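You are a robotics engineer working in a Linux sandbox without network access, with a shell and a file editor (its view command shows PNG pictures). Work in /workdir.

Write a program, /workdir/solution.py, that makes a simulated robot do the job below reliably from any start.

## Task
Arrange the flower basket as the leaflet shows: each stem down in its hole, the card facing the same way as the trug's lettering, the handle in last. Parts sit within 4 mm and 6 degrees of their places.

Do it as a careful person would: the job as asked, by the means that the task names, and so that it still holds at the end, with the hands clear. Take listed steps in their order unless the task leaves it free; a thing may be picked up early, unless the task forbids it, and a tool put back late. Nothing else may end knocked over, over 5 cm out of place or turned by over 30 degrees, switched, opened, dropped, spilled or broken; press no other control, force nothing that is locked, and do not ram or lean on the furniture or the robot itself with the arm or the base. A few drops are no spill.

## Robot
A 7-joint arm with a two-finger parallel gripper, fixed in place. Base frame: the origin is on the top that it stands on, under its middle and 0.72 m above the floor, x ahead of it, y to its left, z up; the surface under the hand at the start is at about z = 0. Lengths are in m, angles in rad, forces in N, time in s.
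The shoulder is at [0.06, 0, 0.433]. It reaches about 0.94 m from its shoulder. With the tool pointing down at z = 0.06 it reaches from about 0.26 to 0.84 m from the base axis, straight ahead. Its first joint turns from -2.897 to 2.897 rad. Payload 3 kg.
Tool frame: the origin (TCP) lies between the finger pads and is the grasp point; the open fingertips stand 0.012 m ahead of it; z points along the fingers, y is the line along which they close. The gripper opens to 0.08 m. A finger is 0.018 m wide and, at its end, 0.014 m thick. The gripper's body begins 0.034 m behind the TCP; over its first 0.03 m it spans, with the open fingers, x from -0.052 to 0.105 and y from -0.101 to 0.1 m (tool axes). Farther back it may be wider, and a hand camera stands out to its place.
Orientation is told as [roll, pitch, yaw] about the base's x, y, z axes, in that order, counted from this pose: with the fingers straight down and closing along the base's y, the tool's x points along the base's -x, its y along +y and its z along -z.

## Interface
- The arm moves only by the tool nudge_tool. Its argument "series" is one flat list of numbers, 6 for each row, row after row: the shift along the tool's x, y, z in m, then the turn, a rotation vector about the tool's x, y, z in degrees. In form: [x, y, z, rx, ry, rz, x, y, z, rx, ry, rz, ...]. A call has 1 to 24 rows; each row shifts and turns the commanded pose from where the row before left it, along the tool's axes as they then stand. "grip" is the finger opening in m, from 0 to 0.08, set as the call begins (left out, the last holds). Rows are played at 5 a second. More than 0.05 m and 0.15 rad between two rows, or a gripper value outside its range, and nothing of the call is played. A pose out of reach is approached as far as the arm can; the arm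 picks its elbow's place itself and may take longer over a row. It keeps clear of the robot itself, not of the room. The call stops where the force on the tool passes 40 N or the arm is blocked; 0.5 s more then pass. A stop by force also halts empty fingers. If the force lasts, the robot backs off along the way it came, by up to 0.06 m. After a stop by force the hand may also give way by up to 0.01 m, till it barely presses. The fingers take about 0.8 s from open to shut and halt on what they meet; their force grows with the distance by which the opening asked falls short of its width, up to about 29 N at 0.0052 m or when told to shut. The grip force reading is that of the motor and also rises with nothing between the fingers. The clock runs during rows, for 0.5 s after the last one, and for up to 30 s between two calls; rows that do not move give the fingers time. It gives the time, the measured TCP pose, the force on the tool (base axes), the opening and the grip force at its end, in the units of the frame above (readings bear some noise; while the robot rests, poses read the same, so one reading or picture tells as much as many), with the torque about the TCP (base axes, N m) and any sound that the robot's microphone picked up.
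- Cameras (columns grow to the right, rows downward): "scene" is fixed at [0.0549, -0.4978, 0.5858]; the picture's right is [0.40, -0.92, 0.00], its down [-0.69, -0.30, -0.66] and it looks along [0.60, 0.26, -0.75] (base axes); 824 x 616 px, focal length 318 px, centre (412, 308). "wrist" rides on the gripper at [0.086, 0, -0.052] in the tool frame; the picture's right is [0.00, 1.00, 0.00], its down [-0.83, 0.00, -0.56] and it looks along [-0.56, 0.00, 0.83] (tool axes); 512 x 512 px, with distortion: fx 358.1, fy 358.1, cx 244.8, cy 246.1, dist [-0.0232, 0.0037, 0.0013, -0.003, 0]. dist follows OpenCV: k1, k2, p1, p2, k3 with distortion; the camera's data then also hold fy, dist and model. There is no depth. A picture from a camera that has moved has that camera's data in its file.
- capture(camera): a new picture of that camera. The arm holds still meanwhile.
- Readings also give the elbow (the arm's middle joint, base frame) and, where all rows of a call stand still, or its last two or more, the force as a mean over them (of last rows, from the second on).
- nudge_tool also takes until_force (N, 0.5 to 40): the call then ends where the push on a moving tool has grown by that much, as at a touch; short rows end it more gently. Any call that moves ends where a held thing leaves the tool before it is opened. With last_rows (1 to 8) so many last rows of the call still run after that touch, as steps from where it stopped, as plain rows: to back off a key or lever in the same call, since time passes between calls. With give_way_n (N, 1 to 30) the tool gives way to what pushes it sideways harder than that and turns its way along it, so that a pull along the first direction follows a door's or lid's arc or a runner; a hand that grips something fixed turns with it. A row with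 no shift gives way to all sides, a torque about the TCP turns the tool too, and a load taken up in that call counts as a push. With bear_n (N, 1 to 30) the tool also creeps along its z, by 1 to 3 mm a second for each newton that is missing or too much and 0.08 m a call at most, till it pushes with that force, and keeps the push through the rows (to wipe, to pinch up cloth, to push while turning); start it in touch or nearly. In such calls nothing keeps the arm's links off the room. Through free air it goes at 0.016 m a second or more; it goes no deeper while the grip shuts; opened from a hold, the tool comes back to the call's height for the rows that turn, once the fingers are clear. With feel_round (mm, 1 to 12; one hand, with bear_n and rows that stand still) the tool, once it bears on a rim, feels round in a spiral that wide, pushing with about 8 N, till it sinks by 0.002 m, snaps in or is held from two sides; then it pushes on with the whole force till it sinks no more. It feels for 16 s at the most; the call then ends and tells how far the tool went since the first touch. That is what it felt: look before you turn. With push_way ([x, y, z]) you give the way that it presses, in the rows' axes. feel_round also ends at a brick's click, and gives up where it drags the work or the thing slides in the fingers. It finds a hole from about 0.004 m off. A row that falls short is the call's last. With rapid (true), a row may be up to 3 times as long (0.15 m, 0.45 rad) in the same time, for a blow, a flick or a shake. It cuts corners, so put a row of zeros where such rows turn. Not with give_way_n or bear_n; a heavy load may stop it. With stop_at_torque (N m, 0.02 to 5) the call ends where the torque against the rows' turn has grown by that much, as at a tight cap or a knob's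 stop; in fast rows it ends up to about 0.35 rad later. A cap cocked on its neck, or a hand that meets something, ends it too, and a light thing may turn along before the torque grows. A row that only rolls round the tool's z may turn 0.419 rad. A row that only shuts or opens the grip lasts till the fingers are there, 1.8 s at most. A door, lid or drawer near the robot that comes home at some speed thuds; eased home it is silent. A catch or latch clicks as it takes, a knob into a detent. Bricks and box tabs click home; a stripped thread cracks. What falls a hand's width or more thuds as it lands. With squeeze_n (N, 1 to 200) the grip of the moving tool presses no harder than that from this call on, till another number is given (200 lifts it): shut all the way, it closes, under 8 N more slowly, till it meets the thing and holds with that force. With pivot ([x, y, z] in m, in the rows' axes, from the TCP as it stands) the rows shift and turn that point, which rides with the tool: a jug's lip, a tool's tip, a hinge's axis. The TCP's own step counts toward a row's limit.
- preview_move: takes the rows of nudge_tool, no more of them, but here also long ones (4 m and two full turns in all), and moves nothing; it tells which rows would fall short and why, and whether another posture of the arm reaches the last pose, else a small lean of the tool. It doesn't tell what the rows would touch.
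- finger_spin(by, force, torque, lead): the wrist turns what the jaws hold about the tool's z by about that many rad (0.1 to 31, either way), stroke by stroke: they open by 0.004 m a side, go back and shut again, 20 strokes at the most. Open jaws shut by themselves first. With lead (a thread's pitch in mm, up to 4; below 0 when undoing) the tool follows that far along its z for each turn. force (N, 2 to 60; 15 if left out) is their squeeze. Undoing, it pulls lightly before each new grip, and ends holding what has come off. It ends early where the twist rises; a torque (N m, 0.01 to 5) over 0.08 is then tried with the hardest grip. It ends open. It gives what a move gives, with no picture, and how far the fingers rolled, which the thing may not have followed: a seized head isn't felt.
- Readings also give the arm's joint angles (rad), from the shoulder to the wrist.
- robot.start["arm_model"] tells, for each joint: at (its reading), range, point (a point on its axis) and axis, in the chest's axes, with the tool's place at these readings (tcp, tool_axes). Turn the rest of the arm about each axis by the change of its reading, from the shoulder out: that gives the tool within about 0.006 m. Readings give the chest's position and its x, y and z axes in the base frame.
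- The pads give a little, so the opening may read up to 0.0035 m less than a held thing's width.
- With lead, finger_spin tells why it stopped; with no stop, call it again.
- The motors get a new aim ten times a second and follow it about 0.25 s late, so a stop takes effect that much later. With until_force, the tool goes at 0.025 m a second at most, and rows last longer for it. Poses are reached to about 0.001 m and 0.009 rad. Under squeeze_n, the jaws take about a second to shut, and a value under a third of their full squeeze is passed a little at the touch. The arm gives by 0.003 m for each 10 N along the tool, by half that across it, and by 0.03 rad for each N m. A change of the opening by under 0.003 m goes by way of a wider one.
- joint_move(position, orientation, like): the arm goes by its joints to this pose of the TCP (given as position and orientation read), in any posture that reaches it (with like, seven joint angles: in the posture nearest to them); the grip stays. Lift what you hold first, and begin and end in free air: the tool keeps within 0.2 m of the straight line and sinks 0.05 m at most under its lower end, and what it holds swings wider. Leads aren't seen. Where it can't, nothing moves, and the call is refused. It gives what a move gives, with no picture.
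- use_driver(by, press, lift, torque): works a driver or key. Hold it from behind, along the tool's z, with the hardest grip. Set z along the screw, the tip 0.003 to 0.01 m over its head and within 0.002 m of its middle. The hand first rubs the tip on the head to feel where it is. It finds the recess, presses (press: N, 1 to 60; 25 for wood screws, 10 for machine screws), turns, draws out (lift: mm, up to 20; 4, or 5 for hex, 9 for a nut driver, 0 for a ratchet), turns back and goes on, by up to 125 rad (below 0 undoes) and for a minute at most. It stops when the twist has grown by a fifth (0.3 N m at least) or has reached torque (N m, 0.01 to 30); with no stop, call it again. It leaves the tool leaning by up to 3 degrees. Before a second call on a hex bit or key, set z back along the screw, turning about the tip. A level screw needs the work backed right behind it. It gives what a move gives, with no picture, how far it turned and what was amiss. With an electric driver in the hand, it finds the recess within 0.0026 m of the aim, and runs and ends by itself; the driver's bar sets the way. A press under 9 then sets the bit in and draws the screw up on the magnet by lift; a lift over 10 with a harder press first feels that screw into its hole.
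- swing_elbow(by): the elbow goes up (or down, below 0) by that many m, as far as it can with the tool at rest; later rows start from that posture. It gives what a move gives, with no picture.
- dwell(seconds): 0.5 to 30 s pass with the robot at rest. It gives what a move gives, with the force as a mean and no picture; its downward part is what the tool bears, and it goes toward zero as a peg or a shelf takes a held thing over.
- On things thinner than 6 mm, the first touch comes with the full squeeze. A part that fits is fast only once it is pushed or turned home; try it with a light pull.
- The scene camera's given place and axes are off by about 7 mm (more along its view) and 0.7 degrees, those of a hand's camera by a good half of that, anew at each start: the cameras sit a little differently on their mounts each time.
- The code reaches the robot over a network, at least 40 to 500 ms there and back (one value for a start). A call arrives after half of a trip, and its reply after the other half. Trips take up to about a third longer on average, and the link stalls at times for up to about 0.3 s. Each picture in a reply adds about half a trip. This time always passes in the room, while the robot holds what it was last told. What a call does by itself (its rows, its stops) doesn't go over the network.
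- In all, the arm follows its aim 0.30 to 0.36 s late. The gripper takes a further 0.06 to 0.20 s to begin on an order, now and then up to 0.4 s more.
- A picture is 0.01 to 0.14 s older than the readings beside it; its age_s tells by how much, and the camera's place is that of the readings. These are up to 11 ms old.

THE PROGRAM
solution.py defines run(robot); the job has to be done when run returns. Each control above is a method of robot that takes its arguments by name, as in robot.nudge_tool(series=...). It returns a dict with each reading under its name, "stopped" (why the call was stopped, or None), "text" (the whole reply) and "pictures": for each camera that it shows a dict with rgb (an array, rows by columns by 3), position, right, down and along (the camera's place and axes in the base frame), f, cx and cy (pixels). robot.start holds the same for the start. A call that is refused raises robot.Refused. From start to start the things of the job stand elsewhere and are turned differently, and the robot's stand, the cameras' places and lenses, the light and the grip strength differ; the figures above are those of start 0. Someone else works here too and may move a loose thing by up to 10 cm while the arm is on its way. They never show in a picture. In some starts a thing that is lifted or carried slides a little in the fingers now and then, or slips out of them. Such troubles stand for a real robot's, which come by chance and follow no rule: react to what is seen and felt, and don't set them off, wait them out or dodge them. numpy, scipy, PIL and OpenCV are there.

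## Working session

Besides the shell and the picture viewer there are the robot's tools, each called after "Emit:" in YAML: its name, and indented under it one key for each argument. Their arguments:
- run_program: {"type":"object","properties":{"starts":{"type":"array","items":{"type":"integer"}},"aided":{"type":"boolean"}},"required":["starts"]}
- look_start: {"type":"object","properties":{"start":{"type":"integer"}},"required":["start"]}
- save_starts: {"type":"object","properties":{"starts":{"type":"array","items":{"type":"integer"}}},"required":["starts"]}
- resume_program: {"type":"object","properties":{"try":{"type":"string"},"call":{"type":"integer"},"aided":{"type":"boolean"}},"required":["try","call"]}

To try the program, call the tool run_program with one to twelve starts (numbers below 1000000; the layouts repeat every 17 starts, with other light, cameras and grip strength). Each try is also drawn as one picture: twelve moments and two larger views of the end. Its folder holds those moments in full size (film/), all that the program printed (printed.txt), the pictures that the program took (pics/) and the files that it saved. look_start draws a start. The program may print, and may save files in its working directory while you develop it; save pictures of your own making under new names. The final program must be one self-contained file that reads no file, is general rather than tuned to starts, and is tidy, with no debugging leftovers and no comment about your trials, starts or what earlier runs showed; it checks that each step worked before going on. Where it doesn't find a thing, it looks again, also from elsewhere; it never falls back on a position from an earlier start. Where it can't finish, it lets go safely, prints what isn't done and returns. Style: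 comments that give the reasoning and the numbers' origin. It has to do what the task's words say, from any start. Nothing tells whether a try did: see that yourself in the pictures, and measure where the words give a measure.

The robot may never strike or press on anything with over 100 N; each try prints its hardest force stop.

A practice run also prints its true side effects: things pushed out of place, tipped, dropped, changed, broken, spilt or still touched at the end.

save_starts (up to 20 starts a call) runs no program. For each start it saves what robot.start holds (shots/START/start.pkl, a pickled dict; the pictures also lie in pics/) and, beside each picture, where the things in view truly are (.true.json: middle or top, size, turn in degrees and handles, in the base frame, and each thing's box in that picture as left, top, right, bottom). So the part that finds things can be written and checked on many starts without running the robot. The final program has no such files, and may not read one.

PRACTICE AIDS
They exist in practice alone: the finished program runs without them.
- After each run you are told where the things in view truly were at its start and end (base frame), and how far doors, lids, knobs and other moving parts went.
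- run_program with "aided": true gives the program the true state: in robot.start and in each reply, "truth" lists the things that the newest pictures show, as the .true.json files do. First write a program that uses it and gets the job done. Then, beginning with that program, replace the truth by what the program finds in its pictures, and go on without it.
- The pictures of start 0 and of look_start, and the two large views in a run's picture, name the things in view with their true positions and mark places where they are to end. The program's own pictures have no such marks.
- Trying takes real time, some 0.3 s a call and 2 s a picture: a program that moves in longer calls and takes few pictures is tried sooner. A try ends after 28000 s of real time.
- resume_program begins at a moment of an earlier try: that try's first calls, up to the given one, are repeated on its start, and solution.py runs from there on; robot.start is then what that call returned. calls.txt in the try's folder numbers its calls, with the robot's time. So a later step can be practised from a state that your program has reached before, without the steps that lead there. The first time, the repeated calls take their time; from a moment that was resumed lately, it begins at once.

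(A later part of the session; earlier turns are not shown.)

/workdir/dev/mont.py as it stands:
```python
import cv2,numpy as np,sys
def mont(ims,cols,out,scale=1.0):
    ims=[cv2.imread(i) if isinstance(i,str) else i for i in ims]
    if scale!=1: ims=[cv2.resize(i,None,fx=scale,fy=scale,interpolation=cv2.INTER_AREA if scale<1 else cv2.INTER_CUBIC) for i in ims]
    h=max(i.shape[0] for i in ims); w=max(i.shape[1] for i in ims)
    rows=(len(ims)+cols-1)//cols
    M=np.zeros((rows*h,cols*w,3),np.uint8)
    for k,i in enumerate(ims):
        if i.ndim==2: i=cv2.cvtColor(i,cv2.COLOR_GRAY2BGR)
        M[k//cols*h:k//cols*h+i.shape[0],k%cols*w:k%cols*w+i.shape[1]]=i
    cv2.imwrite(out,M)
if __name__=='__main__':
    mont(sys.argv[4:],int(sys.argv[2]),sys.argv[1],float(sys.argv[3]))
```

```bash
cd /workdir; cat parts/70_fit.py parts/72_search.py parts/75_room.py
```

```text
# ---------------------------------------------------------------------------------------------
# Fitting a thing's outline to pictures.
# ---------------------------------------------------------------------------------------------


def outline(parts, frame, picture):
    """Points along the outline of a thing as a picture sees it, each with a second point a
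    little farther along, and with the index of its part."""
    hulls, found = [], []
    for index, part in enumerate(parts):
        points = carry(frame, part.points)
        local = (points - picture.eye) @ picture.frame[:3, :3]
        if local[:, 2].min() < 0.008:
            continue
        plane = local[:, :2] / local[:, 2:]
        order = cv2.convexHull(plane.astype(np.float32), returnPoints=False)[:, 0]
        ring = np.append(order, order[0])
        sides = np.diff(plane[ring], axis=0)
        outward = unit(sides[:, ::-1] * (1, -1))
        hulls.append((outward, (outward * plane[order]).sum(1)))
        steps = np.diff(points[ring], axis=0)
        run = np.concatenate([[0], np.cumsum(norm(steps))])
        at = np.arange(part.spacing / 2, run[-1], part.spacing)
        side = np.searchsorted(run, at) - 1
        along = unit(steps)[side]
        found.append((points[order][side] + along * (at - run[side])[:, None], along, index))
    result = [(np.zeros((0, 3)), np.zeros((0, 3)), np.zeros(0, int))]
    for own, (points, along, index) in enumerate(found):
        local = (points - picture.eye) @ picture.frame[:3, :3]
        free = np.ones(len(points), bool)
        for outward, limits in hulls[:own] + hulls[own + 1:]:
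            free &= (local[:, :2] / local[:, 2:] @ outward.T - limits).max(1) > 0.5 / picture.focal
        result.append((points[free], points[free] + 0.001 * along[free], np.full(free.sum(), index)))
    return [np.concatenate(column) for column in zip(*result)]


def edges(parts, frame, picture, reach, screens):
    """Looks across a thing's outline, by reach m or 2 pixels at least, for where its colour ends.
    Gives the outline's points, how fast each one's pixel goes outward as the point moves
    (pixels a metre), how far out the edge lies (pixels), and how sure that is (0: no edge, below
    0: behind one of the screens)."""
    points, ahead, which = outline(parts, frame, picture)
    pixels = picture.pixels(points)
    seen = picture.shows(pixels)
    points, pixels, which = points[seen], pixels[seen], which[seen]
    if not len(points):
        return points, points, np.zeros(0), np.zeros(0)
    along = unit(picture.pixels(ahead[seen]) - pixels)
    outward = along[:, ::-1] * (1, -1)
    slopes = (picture.pixels(points[:, None] + 1e-4 * np.eye(3)) - pixels[:, None]) @ outward[..., None]
    span = np.clip(reach * picture.scale(points), 2, 30)[:, None]
    steps = np.arange(-np.ceil(span.max()) - 4, np.ceil(span.max()) + 4.1, 0.5)
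    lines = pixels[:, None] + steps[:, None] * outward[:, None]
    fit = np.zeros(lines.shape[:2])
    for index in np.unique(which):
        fit[which == index] = picture.sample(picture.mask(parts[index].colour), lines[which == index])
    drop = ndimage.correlate1d(fit, np.array([1, 1, 1, 1, 1, 0, -1, -1, -1, -1, -1]) / 5)
    drop *= (np.abs(steps) <= span) & ndimage.minimum_filter1d(picture.shows(lines), 9)
    best = (drop * (1 - 0.4 * (steps / span) ** 2)).argmax(1)
    # The colour's end is only good to a pixel; the steepest change near it is good to a fifth.
    strip = sum(picture.sample(picture.rgb, lines + shift * along[:, None]) for shift in (-1, 0, 1))
    change = (ndimage.gaussian_filter1d(np.sqrt(strip), 1.2, axis=1, order=1) ** 2).sum(-1)
    offset = steps[best]
    for width in (1.5, 1.0, 1.0):
        near = change * np.exp(-0.5 * ((steps - offset[:, None]) / width) ** 2) + 1e-12
        offset = near @ steps / near.sum(1)
    sure = ramp(drop[np.arange(len(best)), best], 0.45, 0.4)
    sure[screens.hides(picture.eye[None], points)[0]] = -1
    return points, slopes[..., 0] / 1e-4, offset, sure * np.array([part.trust for part in parts])[which]


def nudged(frame, step):
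    return frame @ pose(step[:3], spin(step[3:]))


# A thing, its pictures, how far its pose may be off along and about the axes of a pivot that is
# given in its own frame, and the obstacles that may hide parts of it.
Fit = namedtuple("Fit", "thing pictures doubts pivot screens", defaults=(np.eye(4), Obstacles([])))
# The share of a thing's outline in view that was found, and the share of all that is in view.
Match = namedtuple("Match", "found in_view")
# How far from an outline its edges are looked for, round by round.
REACHES = (0.012, 0.008, 0.005, 0.003, 0.002, 0.001, 0.001)
# The doubts of a thing that stands flat at a known height, and of one that may lie any way.
FLAT, LOOSE = (0.02, 0.02, 1e-5, 1e-5, 1e-5, 0.2), (0.01, 0.01, 0.01, 0.15, 0.15, 0.15)


def fit_outlines(jobs, reaches, camera=None):
    """Moves things, and if a camera is given its mounting error too, till outlines and edges
    agree. Returns a Match for each."""
    # The data sheet's figures for a hand's camera: 4 mm and 0.4 degrees.
    doubts = [job.doubts for job in jobs] + [(0.004,) * 3 + (0.007,) * 3] * (camera is not None)
    firmness, moved = 1 / np.concatenate(doubts) ** 2, np.zeros(6 * len(doubts))
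    for reach in reaches:
        rows, offsets, sures, spans, owners = [np.zeros((0, len(moved)))], [], [], [], []
        for index, (thing, pictures, _, pivot, screens) in enumerate(jobs):
            for picture in pictures:
                points, slopes, offset, sure = edges(thing.kind.parts, thing.frame, picture, reach, screens)
                row = np.zeros((len(points), len(doubts), 6))
                riders = [(index, thing.frame @ pivot, 1)] + [(-1, picture.frame, -1)] * (camera is not None)
                for slot, frame, sign in riders:
                    turning = np.cross(points - frame[:3, 3], slopes)
                    row[:, slot] = sign * np.hstack([slopes @ frame[:3, :3], turning @ frame[:3, :3]])
                rows.append(row.reshape(len(points), len(moved)))
                offsets += list(offset)
                sures += list(sure)
                spans += list(np.maximum(reach * picture.scale(points), 2))
                owners += [index] * len(points)
        rows, offsets, sures, spans, owners = np.concatenate(rows), *map(np.array, (offsets, sures, spans, owners))
        step = np.zeros_like(moved)
        for share in (0.6, 0.45, 0.3, 0.3):  # edges far from the others' consensus count less and less
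            # Neighbouring edges err alike, so six of them count as one that is good to a pixel.
            weights = np.maximum(sures, 0) / 6 / (1 + ((offsets - rows @ step) / (share * spans)) ** 2) ** 2
            step = np.linalg.solve(rows.T * weights @ rows + np.diag(firmness),
                                   rows.T * weights @ offsets - firmness * moved)
        moved += step
        for job, own in zip(jobs, step.reshape(-1, 6)):
            job.thing.frame = nudged(job.thing.frame @ job.pivot, own) @ inverse(job.pivot)
        if camera is not None:
            camera.error = nudged(camera.error, step[-6:])
    agree = (sures > 0) & (np.abs(offsets - rows @ step) < 0.7 * spans)
    counts = [[each[owners == index].sum() for each in (agree, sures >= 0, sures < 2)] for index in range(len(jobs))]
    return [Match(found / max(shown, 12), shown / max(total, 1)) for found, shown, total in counts]


# ---------------------------------------------------------------------------------------------
# Searching pictures for a kind of thing.
# ---------------------------------------------------------------------------------------------


def evidence(pictures, colour, points):
    """How well points fit a colour, over the pictures that show them; near ones count more."""
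    total, count = np.zeros(points.shape[:-1]), np.zeros(points.shape[:-1])
    for picture in pictures:
        pixels = picture.pixels(points)
        weight = picture.sample(picture.clear, pixels) * np.minimum(picture.scale(points) / 700, 2)
        total += weight * picture.sample(picture.mask(colour), pixels)
        count += weight
    # What one picture alone shows is less sure than what several agree on.
    return (total + 0.05) / (count + 0.25)


def score(kind, frames, pictures):
    """Near 1 for a pose that fits the pictures well; near 0 if any of the marks does not."""
    total = 1.0
    for colour, inner, outer in kind.marks:
        fit = evidence(pictures, colour, carry(frames, np.concatenate([inner, outer])))
        spilt = fit[..., len(inner):].sum(-1) / max(len(outer), 1)
        total *= np.maximum(fit[..., :len(inner)].mean(-1) - spilt, 0) + 0.02
    return total ** (1 / len(kind.marks))


def showing(pictures, point, within=0.9):
    """The pictures that have a point in view, nearest first."""
    near = [each for each in pictures if each.shows(each.pixels(point)) and norm(each.eye - point) < within]
    return sorted(near, key=lambda each: norm(each.eye - point))


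def climb(kind, frame, pictures):
    """The best pose near a frame and its score, by random trials in ever smaller steps."""
    chance, anchor = np.random.default_rng(0), pose(kind.anchor[1])
    steps = (0.003,) * 3 + (0.06,) * 3 if kind.anchor[2] else (0.006, 0.006, 0, 0, 0, 0.04)
    for size in (1, 1, 0.7, 0.5, 0.35, 0.25):
        trials = chance.normal(size=(120, 6)) * steps * size
        trials[0] = 0
        frames = frame @ anchor @ pose(trials[:, :3], spin(trials[:, 3:])) @ inverse(anchor)
        scores = score(kind, frames, pictures)
        frame = frames[scores.argmax()]
    return scores.max(), frame


def blob_seeds(kind, pictures, possible):
    """Places where several pictures agree on a patch of the anchor's colour and size."""
    colours, anchor, radius = kind.anchor
    heights, found = np.arange(0.005, anchor[2] + 0.06, 0.005), [np.zeros((0, 3))]
    for picture, colour in itertools.product(pictures, colours):
        patches = cv2.morphologyEx(picture.mask(colour) & picture.clear, cv2.MORPH_CLOSE, disc(2))
        _, _, stats, middles = cv2.connectedComponentsWithStats((patches > 127).astype(np.uint8))
        for area, ray in zip(stats[1:, 4], picture.rays(middles[1:])):
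            if ray[2] < -0.3 and area > 12:
                places = picture.eye + ray * ((heights - picture.eye[2]) / ray[2])[:, None]
                size = area / (np.pi * (radius * picture.scale(places)) ** 2)
                found.append(places[(size > 0.04) & (size < 5)])
    places = np.concatenate(found)
    places = places[possible(places)]
    probes = places[:, None] + np.concatenate([0.3 * radius * cone(1.5, count=4), 2.2 * radius * cone(1.5, count=8)])
    fit = sum(evidence(pictures, colour, probes) for colour in colours)
    # Something of the same colour may lie close by on one side.
    return best_apart(places, fit[:, :4].mean(1) - np.sort(fit[:, 4:])[:, :6].mean(1), 0.2, 0.022, 14)


def best_apart(places, scores, level, apart, most):
    """The best-scoring places, no two of them nearer than apart."""
    chosen, scores = [], scores.copy()
    while len(chosen) < most and scores.max(initial=0) > level:
        chosen.append(places[scores.argmax()])
        scores[norm(places - chosen[-1]) < apart] = 0
    return chosen


def search(kind, pictures, possible):
    """Things of a kind that the pictures show, each with its score, best first."""
    colours, anchor, radius = kind.anchor
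    if radius:
        groups = [seed[None] for seed in blob_seeds(kind, pictures, possible)]
    else:
        # A big thing stands flat: try it on every second cell that has its colour.
        places = GROUND[::2, ::2].reshape(-1, 3) + anchor[2] * UP
        places = places[possible(places)]
        places = places[sum(evidence(pictures, colour, places) for colour in colours) > 0.5]
        if not len(places):
            return []
        rough = replace(kind, marks=[(colour, inner[::2], outer[::2]) for colour, inner, outer in kind.marks])
        scores = np.max([score(rough, pose(places - turn @ anchor, turn), pictures)
                         for turn in kind.turns[::2]], 0)
        groups = [places[norm(places - seed) < 0.03] for seed in best_apart(places, scores, 0.2, 0.06, 5)]
    found = []
    for places in groups:
        near = showing(pictures, places[0])[:6]
        frames = pose(places[:, None] - kind.turns @ anchor, kind.turns).reshape(-1, 4, 4)
        frames = frames[frames[:, 2, 3] > -0.006]
        if near and len(frames):
            fit, frame = climb(kind, frames[score(kind, frames, near).argmax()], near)
            found.append((fit, Thing(kind, frame)))
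    chosen = []
    for fit, thing in sorted(found, key=lambda each: -each[0]):
        if all(norm(thing.anchor - other.anchor) > 1.5 * (radius or 0.08) for _, other in chosen):
            chosen.append((fit, thing))
    return chosen


def tell_board(board, pictures):
    """Settles which board it is and which way round: rails and blocks are of a redder wood."""
    grid = lattice(np.linspace(-0.13, 0.13, 27), np.linspace(-0.09, 0.09, 37), 0.032)
    red, count = np.zeros(len(grid)), np.full(len(grid), 1e-6)
    for picture in showing(pictures, board.frame[:3, 3], 0.65):
        pixels = picture.pixels(carry(board.frame, grid))
        r, g, b = picture.sample(picture.balanced(), pixels).T
        weight = picture.shows(pixels) * picture.sample(picture.mask("wood"), pixels)
        red += weight * np.clip((r - g) / np.maximum(r - b, 1e-3), 0, 1)
        count += weight
    seen = count > 0.5
    red = red[seen] / count[seen] - np.mean(red[seen] / count[seen])
    fits = []
    for kind, turn in itertools.product((RACK, BOARD), (np.eye(4), HALF_TURN)):
        raised = Obstacles([Thing(kind, turn).shape()]).point_gap(grid[seen]) < 0
        fits.append((unit(red) @ unit(raised - raised.mean()), kind, board.frame @ turn))
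    fit, board.kind, board.frame = max(fits, key=lambda each: each[0])
    return fit


def tell_front(thing, pictures):
    """Turns a thing's frame so that its writing is on the -y side; tells whether the pictures
    settle that. From one 2 mm to the next along a line of writing the shade changes by 7 % or
    more, on a blank side by under 3 %."""
    (half, depth, height), votes = thing.kind.writing, []
    line = lattice(np.arange(-half, half, 0.002), -depth, height + np.linspace(-0.004, 0.004, 5))
    for sign, frame in ((1, thing.frame), (-1, thing.frame @ HALF_TURN)):
        points = carry(frame, line)
        for picture in pictures:
            pixels = picture.pixels(points)
            facing = -frame[:3, 1] @ unit(picture.eye - points[0]) * picture.scale(points[0])
            if facing > 550 and picture.shows(pixels).all():
                shade = np.log(picture.sample(picture.balanced(), pixels).sum(1)).reshape(-1, 5)
                change = np.median(np.abs(np.diff(shade, axis=0)).max(1))
                votes.append(sign * np.clip((change - 0.045) / 0.03, -0.5, 1))
    if sum(votes) < 0:
        thing.frame = thing.frame @ HALF_TURN
    return abs(sum(votes)) > 0.4


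# ---------------------------------------------------------------------------------------------
# The room: the walls, and the table next door.
# ---------------------------------------------------------------------------------------------

SKEW = 0.07  # rad by which the leaflet may stand askew of the walls


def beyond(frame, half, height):
    """All that lies past a line along frame's x, on its +y side. The line's direction is unsure,
    so it bends inward from half a length either side of the origin."""
    return [box(frame @ flat_pose(side * half, 0, -side * SKEW), (-3, 0, -1), (3, 1, height))
            for side in (-1, 1)]


def table_side(pictures, frame, first):
    """Walks outward along frame's y, from first on, till the table's grey ends or no picture shows
    more of it. Returns how far that is, and whether something coloured lies beyond."""
    offsets = np.arange(first - 0.02, first + 0.9, 0.01)
    places = carry(frame, lattice(np.linspace(-0.3, 0.3, 31), offsets, 0)).reshape(31, -1, 3)
    steps, tints, count = (np.zeros((31, len(offsets) - 4)) for _ in range(3))
    for picture in pictures:
        pixels = picture.pixels(places)
        shades, seen = np.log(picture.sample(picture.balanced(), pixels) + 1e-3), picture.shows(pixels)
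        both = seen[:, 4:] & seen[:, :-4]
        steps += both * (shades[:, 4:] - shades[:, :-4]).max(-1)
        tints += both * np.ptp(shades[:, 4:], axis=-1)
        count += both
    # Over 40 mm the table's own shade changes by under 10 %; wall and wood are brighter by 25 %.
    edge, shown = steps > 0.2 * count + 1e-9, (count > 0).sum(0)
    ends = (edge.sum(0) > 0.6 * shown) | (shown < 8)
    end = ends.argmax() if ends.any() else len(ends) - 1
    coloured = (tints > 0.3 * count + 1e-9)[:, end:end + 5].sum() > 0.4 * shown[end:end + 5].sum()
    return offsets[end + 2], coloured


def room(leaflet, inside, pictures):
    """The leaflet stands against the back wall. Past each side of the table there is either
    another wall or, if it is coloured, a table with things up to 60 mm high on it."""
    boxes = beyond(leaflet @ pose((0, LEAFLET_DEPTH, 0)), 0.1, 2)
    for side in (-1, 1):
        frame = leaflet @ flat_pose(0, -0.15, side * np.pi / 2)
        first = carry(inverse(frame), inside)[:, 1].max()
        offset, coloured = table_side(pictures, frame, first + 0.01)
        boxes += beyond(frame @ pose((0, offset, 0)), 0.1, 0.06 if coloured else 2)
    return Shape(boxes)
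```

```bash
cd /workdir; cat parts/80_world.py; cat dev/lib.py
```

```text
# ---------------------------------------------------------------------------------------------
# The world: finding the things, and keeping track of them.
# ---------------------------------------------------------------------------------------------

FLOWERS = (SUNFLOWER, DAISY, DAISY, RED_ROSE, RED_ROSE, PINK_ROSE, PINK_ROSE, LAVENDER, LAVENDER)
PARTS = (BRICK, HANDLE, CARD, *FLOWERS)
CARRIERS = (TRUG, RACK, BOARD, BRICK)
HOMES = {HANDLE: (0, 0.07, BOARD_TOP), CARD: (0, 0.023, BOARD_TOP)}  # on the handle board
ARM_REACH = 1.0    # nothing farther from the base than this can be picked up
NEAR = 0.38        # a picture from within this shows a thing to about 1 mm


def note(*words):
    pass


class World:
    """What is known of the room and of the things in it, and the looking that finds it out."""

    def __init__(self, arm, eyes):
        self.arm, self.eyes = arm, eyes
        self.things, self.walls = [], Shape()
        self.held = None    # the thing in the hand, which is not among the others
        self.unseen = 0.27  # how high things not yet found may be: at first, the leaflet

    def all_of(self, *kinds):
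        return [thing for thing in self.things if thing.kind in kinds]

    def one(self, kind):
        if not self.all_of(kind):
            raise Trouble(f"the {kind.name} was not found")
        return self.all_of(kind)[0]

    def obstacles(self, *without):
        return Obstacles([slab(0), self.walls] + self.screens(*without).shapes)

    def vacant(self, *without):
        """A test for places that are over the table and in no known thing."""
        things, walls = self.screens(*without), Obstacles([self.walls])
        anchors = np.array([thing.anchor for thing in self.things if thing not in without])
        # The room's walls are drawn inward to be safe, so a thing may seem to be a little in one.
        return lambda places: (norm(places) < ARM_REACH) & (things.point_gap(places) > 0.003) \
            & (walls.point_gap(places * (1, 1, 0)) > -0.03) & (norm(places[:, None] - anchors).min(1) > 0.016)

    # -- Looking -------------------------------------------------------------------------------

    def screens(self, *without):
        """What may stand between the camera and a thing."""
        return Obstacles([STAND] + [thing.shape() for thing in self.things if thing not in without])

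    def look(self, target, directions, costs, distances):
        return self.eyes.look(target, directions, costs, distances, self.obstacles(), self.unseen)

    def sweep(self, cells, views, distance):
        """Looks till the cells of GROUND have each been seen from so many directions."""
        spots = GROUND[::3, ::3][cells[::3, ::3]] + 0.015 * UP
        spots = spots[(norm(spots) < ARM_REACH) & (Obstacles([STAND]).point_gap(spots) > 0.02)]
        nearness = np.exp(-0.5 * (norm(spots[:, None] - spots) / (0.22 * distance)) ** 2)
        hopeless, directions = np.zeros(len(spots), bool), cone(0, 0.25, 0.5, 0.7)

        def lacking():
            count, first = np.zeros(len(spots)), np.zeros((len(spots), 3))
            for picture in self.eyes.pictures:
                way = picture.eye - spots
                new = picture.shows(picture.pixels(spots)) & (norm(way) < 1.45 * distance) \
                    & (unit(way)[:, 2] > 0.6) & ((unit(way) * first).sum(1) < 0.95)
                first[new & (count == 0)] = unit(way)[new & (count == 0)]
                count += new
            return np.maximum(views - count, 0) * ~hopeless, first

        lack, first = lacking()
        while (nearness @ lack).max(initial=0) > 5:
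            best = (nearness @ lack * (lack > 0)).argmax()
            costs = 0.8 * (1 - directions[:, 2]) + 2 * (directions @ first[best] > 0.9)
            costs += 3 * self.screens().hides(spots[best] + directions, spots[best][None])[:, 0]
            self.look(spots[best], directions, costs, distance * np.array([1, 1.15, 1.3]))
            before, (lack, first) = lack, lacking()
            note("sweep", spots[best], before.sum(), lack.sum())
            if nearness[best] @ lack > 0.7 * nearness[best] @ before:
                hopeless |= nearness[best] > 0.4
                lack[hopeless] = 0

    def near_views(self, thing, count=2):
        """Pictures of a thing from near and from different sides; it takes those that are lacking."""
        middle, screens, points = thing.middle, self.screens(thing), thing.points
        probes = carry(thing.frame, np.concatenate([inner for _, inner, _ in thing.kind.marks])[::2])

        def awkward(directions):
            own = directions @ thing.frame[:3, :3]
            return own ** 2 @ thing.kind.end_on + 0.5 * (thing.kind is CARD) * own[:, 1] + 0.8 * (1 - directions[:, 2]) \
                + 4 * screens.hides(middle + 0.3 * directions, probes).mean(1)

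        def repeated(directions, pictures):
            """A stem's slant shows only in views from different sides of it."""
            axis = thing.frame[:3, 2] * (thing.kind in FLOWERS)
            off_axis = np.eye(3) - 0.7 * np.outer(axis, axis)
            return sum((ramp(unit(directions @ off_axis) @ unit(off_axis @ (each.eye - middle)), 0.85, 0.12)
                        for each in pictures), 0)

        directions, views = cone(0, 0.3, 0.55, 0.8, 1.0), []
        costs = awkward(directions)
        for picture in showing(self.eyes.pictures, middle, NEAR):
            direction = unit(picture.eye - middle)
            if awkward(direction[None]) < costs.min() + 0.5 and repeated(direction, views) < 0.5 \
                    and picture.shows(picture.pixels(points)).mean() > 0.9:
                views.append(picture)
        for _ in range(count - len(views)):
            picture = self.look(middle, directions, costs + 3 * repeated(directions, views), (0.26, 0.31, 0.37))
            views += [picture] if picture else []
        return views

    # -- Finding -------------------------------------------------------------------------------

    def fit(self, thing, pictures, doubts, reaches, pivot=None):
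        """Fits a thing's outline, by default about its anchor, knowing what boxes may hide it."""
        boxes = Obstacles(Shape(other.shape().boxes) for other in self.things if other is not thing)
        pivot = pose(thing.kind.anchor[1]) if pivot is None else pivot
        return fit_outlines([Fit(thing, pictures, doubts, pivot, boxes)], reaches)[0]

    def stances(self, kind, frame):
        """How a thing that is roughly at a frame may stand or lie: each a frame and its doubts."""
        (x, y, z), yaw = carry(frame, kind.anchor[1]), yaw_of(frame)
        if kind in FLOWERS and abs(frame[2, 2]) < 0.45:
            head, floors = carry(frame, np.mean(kind.drum[:2]) * UP), (0, BOARD_TOP)
            frames = [lying(kind, head, np.arctan2(frame[1, 2], frame[0, 2]), floor, tip_floor)
                      for floor in floors for tip_floor in floors + (None,) * (kind in ROSES)]
            return [(each, (0.0004, 0.01, 0.01, 0.15, 0.005, 0.01)) for each in frames
                    if abs(carry(each, kind.anchor[1])[2] - z) < 0.006 and abs(each - frame)[2, 3] < 0.009]
        if frame[2, 2] < 0.7:
            return []
        if kind in HOMES:
            x, y, z = carry(self.one(BOARD).frame, HOMES[kind])
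            return [(flat_pose(x, y, yaw, z), (0.0005, 0.0005, 0.0002, 0.03, 0.03, 0.2))]
        if kind in FLOWERS:
            return [(flat_pose(x, y, yaw, BOARD_TOP), (0.005, 0.005, 0.0002, 0.03, 0.03, 0.01))]
        return [(flat_pose(x, y, yaw, z), FLAT) for z in (0, BOARD_TOP, TRUG_FLOOR)]

    def settle(self, thing, views):
        """Sets a thing's frame to what fits some near pictures best: the frame that it has, or
        one that a search close by comes up with. Tells whether that fits well."""
        kind, before, vacant = thing.kind, thing.frame, self.vacant(thing)
        found = search(kind, views, lambda places: vacant(places) & (norm(places - thing.anchor) < 0.05))
        frames = [before] + [each.frame for _, each in found[:2]]
        frames = [frame if frame[:3, 0] @ before[:3, 0] > 0 else frame @ HALF_TURN for frame in frames]
        trials = []

        def attempt(frame, doubts, pivot, bonus):
            thing.frame = frame
            match = self.fit(thing, views, doubts, REACHES[2:] if kind.anchor[2] else REACHES, pivot)
            fit = score(kind, thing.frame, views)
            trials.append(((match.found - 0.3) * match.in_view + 0.2 * fit + bonus, match.found, fit, thing.frame))

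        for frame in frames:
            attempt(frame, LOOSE, None, 0)
        # Two pictures fix a height or a tilt less well than a hole or the table does, so a
        # stance wins a tie.
        for frame in before, max(trials, key=lambda trial: trial[0])[-1]:
            for stance in self.stances(kind, frame):
                attempt(*stance, np.eye(4), 0.08)
        _, found, fit, thing.frame = max(trials, key=lambda trial: trial[0])
        note("settle", thing, len(views), fit, found, np.round([t[0] for t in trials], 2))
        # Real things show over half of their outline; look-alikes in the prints under a third.
        return fit > 0.25 and found > 0.45

    def confirm(self, thing):
        """Looks at a thing from near, and sets its frame; tells whether it is there."""
        for _ in range(2):
            views, before = self.near_views(thing), Thing(thing.kind, thing.frame)
            good = len(views) > 1 and self.settle(thing, views)
            # The views were chosen for the first guess; if that was far off, choose again.
            if not good or norm(before.anchor - thing.anchor) < 0.03 and before.frame[:3, 2] @ thing.frame[:3, 2] > 0.8:
                break
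        return good and (not thing.kind.writing or self.read(thing))

    def read(self, thing):
        """Settles which side of a thing its writing is on, looking at it squarely if need be."""
        directions = cone(0, 0.3, 0.55, 0.8, 1.0, 1.15)
        for side in (1, -1):
            if tell_front(thing, self.eyes.pictures):
                return True
            hidden = self.screens(thing).hides(thing.anchor + directions, thing.anchor[None])[:, 0]
            self.look(thing.anchor, directions, 4 * (side * directions @ thing.frame[:3, 1] + hidden), (0.24, 0.3))
        return tell_front(thing, self.eyes.pictures)

    def missing(self):
        """The kinds of the basket's parts whose places are not known, one for each part."""
        known = Counter(thing.kind for thing in self.things + [self.held] if thing)
        return list((Counter(PARTS) - known).elements())

    def find(self, kind):
        """Searches the pictures so far for the missing things of a kind."""
        guesses = search(kind, self.eyes.pictures, self.vacant())
        note("guesses", kind.name, *[fit for fit, _ in guesses])
        for fit, guess in guesses[:5]:
            if kind in self.missing() and fit > 0.3 and self.vacant()(guess.anchor[None])[0] \
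                    and self.confirm(guess) and self.vacant()(guess.anchor[None])[0]:
                self.things.append(guess)

    def around(self, points, margin):
        """The cells of GROUND within a margin of some points, and inside the room."""
        ground = GROUND + 0.015 * UP
        near = np.min([norm(ground[..., :2] - point[:2]) for point in points], 0) < margin
        return near & (Obstacles([self.walls]).point_gap(ground) > -0.02)

    # -- The first survey ----------------------------------------------------------------------

    def survey(self):
        self._find_room()
        self._calibrate()
        self._find_parts()

    def _find_room(self):
        """From high up and from over the things only, finds the big things and the walls."""
        hand = carry(self.arm.tool, lattice((-0.06, 0.11), (-0.104, 0.104), 0))
        inside = np.concatenate([hand, 0.25 * heading(np.arange(12) * np.pi / 6)])
        ground = np.zeros(GROUND.shape[:2], bool)
        # The arm hides part of the table from the scene camera, so that looks again each round.
        for turn, margin in enumerate((3, 12, 24, 40)):
            scene = self.eyes.overview()
            ground |= coloured_ground(scene)
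            self.walls = fence(np.concatenate([GROUND[ground], inside]))
            self.sweep(cv2.dilate(ground.astype(np.uint8), disc(margin)) > 0, 1, 0.48)
            if turn and self._place_big_things():
                corners = np.concatenate([thing.points for thing in self.things])
                self.walls = room(self.one(LEAFLET).frame, corners, self.eyes.pictures + [scene])
                return
        raise Trouble("the trug, the boards and the leaflet were not all found")

    def _place_big_things(self):
        pictures, self.things = self.eyes.pictures, []
        off_stand = Obstacles([STAND])

        def candidates(kind, level):
            for fit, thing in search(kind, pictures, lambda at: (norm(at) < 1.1) & (off_stand.point_gap(at) > 0)):
                if fit > level:
                    self.fit(thing, showing(pictures, thing.anchor)[:5], FLAT, (0.015, 0.008, 0.004))
                    note("big", thing, fit)
                    yield thing

        self.things += itertools.islice(candidates(TRUG, 0.75), 1)
        for board in itertools.islice(candidates(RACK, 0.45), 2):
            if tell_board(board, pictures) > 0.15:
                self.things.append(board)
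        if not all(self.all_of(kind) for kind in (TRUG, RACK, BOARD)):
            return False
        # The leaflet faces the robot, with the other things just in front of it.
        others = np.array([thing.middle for thing in self.things] + [np.zeros(3)])
        for leaflet in candidates(LEAFLET, 0.35):
            x, y, _ = carry(inverse(leaflet.frame), others).T
            if y.max() < 0.05 and y[0] > -0.45 and abs(x[0]) < 0.35:
                self.things.append(leaflet)
                return True
        return False

    def _calibrate(self):
        """The trug's sharp edges, seen from all round, show how the camera sits on the hand."""
        trug, board = self.one(TRUG), self.one(BOARD)
        # Till they are seen, the handle and the card are taken to stand in their blocks, where
        # they are most in the way. Of the rest, a lavender in the rack is highest.
        self.things += [Thing(kind, board.frame @ pose(home)) for kind, home in HOMES.items()]
        self.unseen, directions = 0.16, cone(0, 0.25, 0.5, 0.75, 0.95)
        hidden = self.screens(trug).hides(trug.anchor + directions, trug.points).mean(1)
        for wish in unit([(0, -1, 1), (0, 0, 1), (0, 1, 1), (1, 0, 1.5), (-1, 0, 1.5)]):
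            costs = 6 * (1 - directions @ trug.frame[:3, :3] @ wish) + 3 * hidden
            self.look(trug.anchor, directions, costs, (0.28, 0.34))
        match, = fit_outlines([Fit(trug, showing(self.eyes.pictures, trug.anchor), FLAT)], REACHES, self.eyes.wrist)
        note("calibrated", trug, match.found, self.eyes.wrist.error[:3, 3], turn_of(self.eyes.wrist.error[:3, :3]))
        if match.found < 0.4 or not self.read(trug):
            raise Trouble("the trug and its lettering could not be made out")

    def _find_parts(self):
        for board in self.all_of(RACK, BOARD):
            self.fit(board, showing(self.eyes.pictures, board.anchor)[:6], FLAT, REACHES[1:5])
        for thing in self.all_of(*HOMES):
            self.near_views(thing)
        self.fit(self.one(BOARD), showing(self.eyes.pictures, self.one(BOARD).anchor)[:6], FLAT, REACHES[3:])
        for thing in self.all_of(*HOMES):
            if not self.confirm(thing):
                self.things.remove(thing)
        middles = [points for thing in self.all_of(TRUG, RACK) for points in (thing.points, thing.middle)]
        self._find_missing(np.vstack(middles), (0.13, 0.25, 0.45))
        self.fit(self.one(RACK), showing(self.eyes.pictures, self.one(RACK).anchor)[:6], FLAT, REACHES[3:])

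    def _find_missing(self, points, margins):
        """Searches ever farther round some points till all the basket's parts are known."""
        for margin in margins:
            if not self.missing():
                break
            self.sweep(self.around(points, margin), 2, 0.36)
            for kind in dict.fromkeys(self.missing()):
                self.find(kind)
        self.unseen = 0.08

    # -- Keeping track -------------------------------------------------------------------------

    def riders(self, base):
        """The things that stand or lie on another."""
        half, back = base.kind.shape.boxes[0][1], inverse(base.frame)
        places = [(thing, carry(back, thing.frame[:3, 3])) for thing in self.things]
        return [thing for thing, at in places if at[2] > 0.005 and (np.abs(at[:2]) < half[:2]).all()]

    def move(self, thing, frame):
        change = frame @ inverse(thing.frame)
        for each in [thing] + (self.riders(thing) if thing.kind in CARRIERS else []):
            each.frame = change @ each.frame

    def in_trug(self, thing):
        x, y, z = carry(inverse(self.one(TRUG).frame), thing.frame[:3, 3])
        return thing.upright and abs(x) < 0.1 and abs(y) < 0.03 and 0.005 < z < 0.06

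    def present(self, thing, pictures):
        """Whether a thing's colour is at its place, as far as some pictures show that."""
        points, screens = carry(thing.frame, thing.kind.marks[0][1]), self.screens(thing)
        fits = []
        for picture in pictures:
            pixels = picture.pixels(points)
            pixels = pixels[picture.shows(pixels) & ~screens.hides(picture.eye[None], points)[0]]
            fits += list(sum(picture.sample(picture.mask(colour), pixels) for colour in thing.kind.anchor[0]))
        note("present", thing, len(fits), len(points), np.mean(fits or [0]))
        # A daisy's petals, the most open of all, cover about half of their ring.
        return len(fits) < len(points) / 2 or np.mean(fits) > 0.2

    def stays(self, thing, pictures):
        """Whether some pictures show a thing at its place, or too little to say otherwise. Its
        frame takes up a small change."""
        if thing.kind in FLOWERS and self.in_trug(thing):
            return self.present(thing, pictures)  # its green stem does not show against the brick
        if thing.kind in CARRIERS:
            doubts, pivot = (0.001, 0.001, 1e-5, 1e-5, 1e-5, 0.015), np.eye(4)
        elif thing.upright:  # in a hole it can only lean and turn
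            doubts, pivot = (0.0005, 0.0005, 0.0005, 0.02, 0.02, 0.05), np.eye(4)
        else:
            doubts = (0.002, 0.002, 0.0005, 0.01, 0.01, 0.04)
            pivot = inverse(thing.frame) @ pose(thing.anchor)
        seen = Thing(thing.kind, thing.frame)
        match, = fit_outlines([Fit(seen, pictures, doubts, pivot, self.screens(thing))], REACHES[2:])
        change = norm(seen.points - thing.points).max()
        note("stays", thing, seen, len(pictures), *match, change)
        if match.found > 0.4 and change < 0.008:
            self.move(thing, seen.frame)
            return True
        # In the full basket an outline is hard to follow, and little can move there.
        return match.in_view < 0.15 or self.in_trug(thing) and self.present(thing, pictures)

    def follow(self, thing):
        """Finds a trug or a board that has been pushed, and takes along what is on it."""
        clear = Obstacles([STAND])
        found = search(thing.kind, self.eyes.pictures,
                       lambda at: (norm(at - thing.anchor) < 0.16) & (clear.point_gap(at) > 0))
        for fit, guess in found[:1]:
            if guess.frame[:3, 0] @ thing.frame[:3, 0] < 0:
                guess.frame = guess.frame @ HALF_TURN
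            self.move(thing, guess.frame)
            guess.frame = thing.frame
            fit_outlines([Fit(guess, showing(self.eyes.pictures, guess.anchor)[:5], FLAT)], REACHES)
            note("follow", thing, guess, fit)
            self.move(thing, guess.frame)

    def review(self, place):
        """Looks afresh round a place where something was amiss, and finds what has moved or fallen."""
        self.eyes.pictures.clear()
        self.unseen = 0.22  # the handle's height
        self.sweep(self.around(place[None], 0.16), 2, 0.38)
        for thing in sorted(self.things, key=lambda each: CARRIERS.index(each.kind) if each.kind in CARRIERS else 9):
            views = showing(self.eyes.pictures, thing.anchor, 0.55)[:4]
            if thing.kind is not LEAFLET and norm((thing.middle - place)[:2]) < 0.25 and len(views) > 1 \
                    and not self.stays(thing, views):
                if thing.kind in PARTS:
                    self.things.remove(thing)
                else:
                    self.follow(thing)
        self.unseen = 0.22 if HANDLE in self.missing() else 0.16
        self._find_missing(place[None], (0.16, 0.3, 0.5, 0.9))
import glob,pickle,json,sys,os,time
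sys.path.insert(0,'/workdir/dev')
from mont import mont
for f in sorted(glob.glob('/workdir/parts/*.py')): exec(compile(open(f).read(),f,'exec'))
np.set_printoptions(suppress=True,linewidth=200,precision=4)
def blank_fingers(picture, tool, width):
    for middle, half, _ in zip(*hand_boxes(width, body=False)): picture.blank(carry(tool, corners(middle - half, middle + half)))
def start_of(i): return pickle.load(open(f'/workdir/shots/{i}/start.pkl','rb'))
DATA={int(d.split('start')[1].split('/')[0]):d for d in sorted(glob.glob('/workdir/runs/00[89]_start*/data.pkl'))}
def load(i):
    S=pickle.load(open(DATA[i],'rb')); w=Camera(); pics=[]; T=[]
    for s in S:
        s['data']['rgb']=cv2.imdecode(s['data']['rgb'],1)
        if s['cam']=='wrist':
            p=Picture(s['data'],w); p.tool=s['tool']; p.width=s['width']; p.tag=s['tag']; p.joints=s['joints']; blank_fingers(p,p.tool,p.width); pics.append(p)
        for t in s['truth']:
            if not any(t['name']==u['name'] and norm(np.subtract(t['centre'],u['centre']))<0.004 for u in T): T.append(t)
    return pics,T
def tframe(T,name):
    t=[t for t in T if name in t['name']][0]; return flat_pose(*t['centre'][:2],np.radians(t['yaw']),t['foot_top_z'][0])
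def bgr(p): return np.ascontiguousarray(p.rgb[...,::-1])
def crop(im,c,r,z=1):
    M=np.array([[z,0,r*z-c[0]*z],[0,z,r*z-c[1]*z]],float); return cv2.warpAffine(im,M,(int(2*r*z),int(2*r*z)),flags=cv2.INTER_CUBIC)
def cload(i):
    pics,T=load(i); pics[0].camera.error=pickle.load(open('/workdir/dev/cal.pkl','rb'))[i]; return pics,T
def rect(p,frame,u,v,xr,yr,res,grid=0.01,gain=1.0):
    """plane through frame's origin spanned by local axes u,v"""
    X,Y=np.meshgrid(np.arange(xr[0],xr[1],res),np.arange(yr[1],yr[0],-res))
    P=carry(frame,X[...,None]*np.array(u,float)+Y[...,None]*np.array(v,float))
    im=cv2.remap(bgr(p),p.pixels(P).astype(np.float32),None,cv2.INTER_CUBIC)
    im=np.clip(im*gain,0,255).astype(np.uint8)
    if grid:
        for x in np.arange(np.ceil(xr[0]/grid),xr[1]/grid):
            c=int(round((x*grid-xr[0])/res)); cv2.line(im,(c,0),(c,5),(0,255,255))
            if x%2==0: cv2.putText(im,'%d'%round(x*grid*1000),(c-10,15),0,0.3,(0,255,255))
            for y in np.arange(np.ceil(yr[0]/grid),yr[1]/grid):
                r=int(round((yr[1]-y*grid)/res)); im[min(r,im.shape[0]-1),min(c,im.shape[1]-1)]=(0,255,255)
        for y in np.arange(np.ceil(yr[0]/grid),yr[1]/grid):
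            r=int(round((yr[1]-y*grid)/res)); cv2.line(im,(0,r),(5,r),(0,255,255))
            if y%2==0: cv2.putText(im,'%d'%round(y*grid*1000),(6,r+3),0,0.3,(0,255,255))
    return im
KN={'trug':TRUG,'brick':BRICK,'flower board':RACK,'handle board':BOARD,'leaflet':LEAFLET,'cane':HANDLE,'card':CARD,'red':RED_ROSE,'pink':PINK_ROSE,'daisy':DAISY,'sunfl':SUNFLOWER,'laven':LAVENDER}
MID={'trug':(0,0,.025),'brick':(0,0,.029),'flower board':(0,0,.017),'handle board':(0,0,.018),'leaflet':(0,.0965,.133),'cane':(0,0,.101),'card':(0,0,.037),'red':(0,0,.036),'pink':(0,0,.036),'daisy':(0,0,.054),'sunfl':(0,0,.071),'laven':(0,0,.0725)}
def terr(T,n,th):
    c=carry(th.frame,MID[n]); L=[t for t in T if n in t['name'] or ('board' in n and 'board' in t['name'])]
    if not L: return None,None
    t=min(L,key=lambda t:norm(c-t['centre'])); return c-t['centre'],t
PAL={'blue':(255,100,0),'green':(0,200,0),'wood':(40,90,140),'yellow':(0,255,255),'purple':(255,0,160),'pink':(200,150,255),'red':(0,0,255),'pale':(255,255,255)}
def maskim(p):
    im=np.zeros(p.rgb.shape,np.float32)
    for k,c in PAL.items():
        m=p.mask(k)[...,None]/255.; im=im*(1-m)+m*np.array(c)
    return (im*(p.clear[...,None]>0)).astype(np.uint8)
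def draw(im,p,th,col=(0,255,255)):
    pts,_,_=outline(th.kind.parts,th.frame,p)
    for x,y in p.pixels(pts):
        if 0<=x<im.shape[1]-1 and 0<=y<im.shape[0]-1: im[int(round(y)),int(round(x))]=col
    return im
KINDS={k.name:k for k in KN.values()}
def rload(d,name='world.pkl'):
    d=d if '/' in d else '/workdir/runs/'+d
    W=pickle.load(open(d+'/'+name,'rb')); cam=Camera(); cam.error=W['error']; cam.balance=W['balance']; pics=[]
    files=sorted(glob.glob(d+'/pics/*_wrist.png'),key=lambda f:int(os.path.basename(f).split('_')[0]))
    for m,f in zip(W['pics'],files[1:]):
        j=json.load(open(f[:-3]+'json')); j['rgb']=cv2.imread(f)[...,::-1]
        p=Picture(j,cam); p.__dict__.update(m); blank_fingers(p,p.tool,p.width); pics.append(p)
    W['things']=[Thing(KINDS[n],f) for n,f in W['things']]
    return pics,W
def zoom(p,th,size=250,margin=1.25,mask=False,gain=1.0,col=(0,255,255),pts=None):
    px=p.pixels(th.points if pts is None else pts); c=(px.min(0)+px.max(0))/2; r=min(max((px.max(0)-px.min(0)).max()/2*margin,15),300); z=size/2/r
    M=np.array([[z,0,size/2-c[0]*z],[0,z,size/2-c[1]*z]]); im=cv2.warpAffine(maskim(p) if mask else np.clip(bgr(p)*gain,0,255).astype(np.uint8),M,(size,size),flags=cv2.INTER_CUBIC)
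    q=p.pixels(outline(th.kind.parts,th.frame,p)[0])@M[:,:2].T+M[:,2]
    for x,y in q: cv2.circle(im,(int(round(x)),int(round(y))),0,col,-1)
    cv2.putText(im,str(getattr(p,'call','')),(2,12),0,0.4,(255,255,255))
    return im
class FakeEyes: pass
def rworld(run,name='world.pkl'):
    pics,W=rload(run,name); st=start_of(int(run.split('start')[1])%17)
    class R: start=st
    arm=Arm(R); arm.joints=W['joints']; arm.tool=arm.aim=arm.chain.forward(arm.joints[None])[0]
    e=FakeEyes(); e.pictures=pics; w=World(arm,e); w.things=W['things']; w.walls=Shape(*W['walls']); w.truth=W['truth']; w.unseen=0.08
    return w
def wpics(run,name='end.pkl'):
    """pictures by call number"""
    d='/workdir/runs/'+run; W=pickle.load(open(d+'/'+name,'rb')); cam=Camera(); cam.error=W['error']; cam.balance=W['balance']; out={}
    files=sorted(glob.glob(d+'/pics/*_wrist.png'),key=lambda f:int(os.path.basename(f).split('_')[0]))[1:]
    js=[json.load(open(f[:-3]+'json')) for f in files]; i=0
    for m in W['pics']:
        eye=carry(m['tool'],(0.086,0,-0.052))
        while i<len(files) and norm(eye-js[i]['position'])>0.004: i+=1
        if i==len(files): break
        j=dict(js[i]); j['rgb']=cv2.imread(files[i])[...,::-1]; i+=1
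        p=Picture(j,cam); p.__dict__.update(m); blank_fingers(p,p.tool,p.width); out[m['call']]=p
    W['things']=[Thing(KINDS[n],f) for n,f in W['things']]
    return out,W
def held_thing(p,kind):
    src=np.concatenate([q.points for q in kind.parts]); dst=carry(p.tool,np.concatenate(p.held))
    R,_=Rotation.align_vectors(dst-dst.mean(0),src-src.mean(0)); R=R.as_matrix(); return Thing(kind,pose(dst.mean(0)-R@src.mean(0),R))
```

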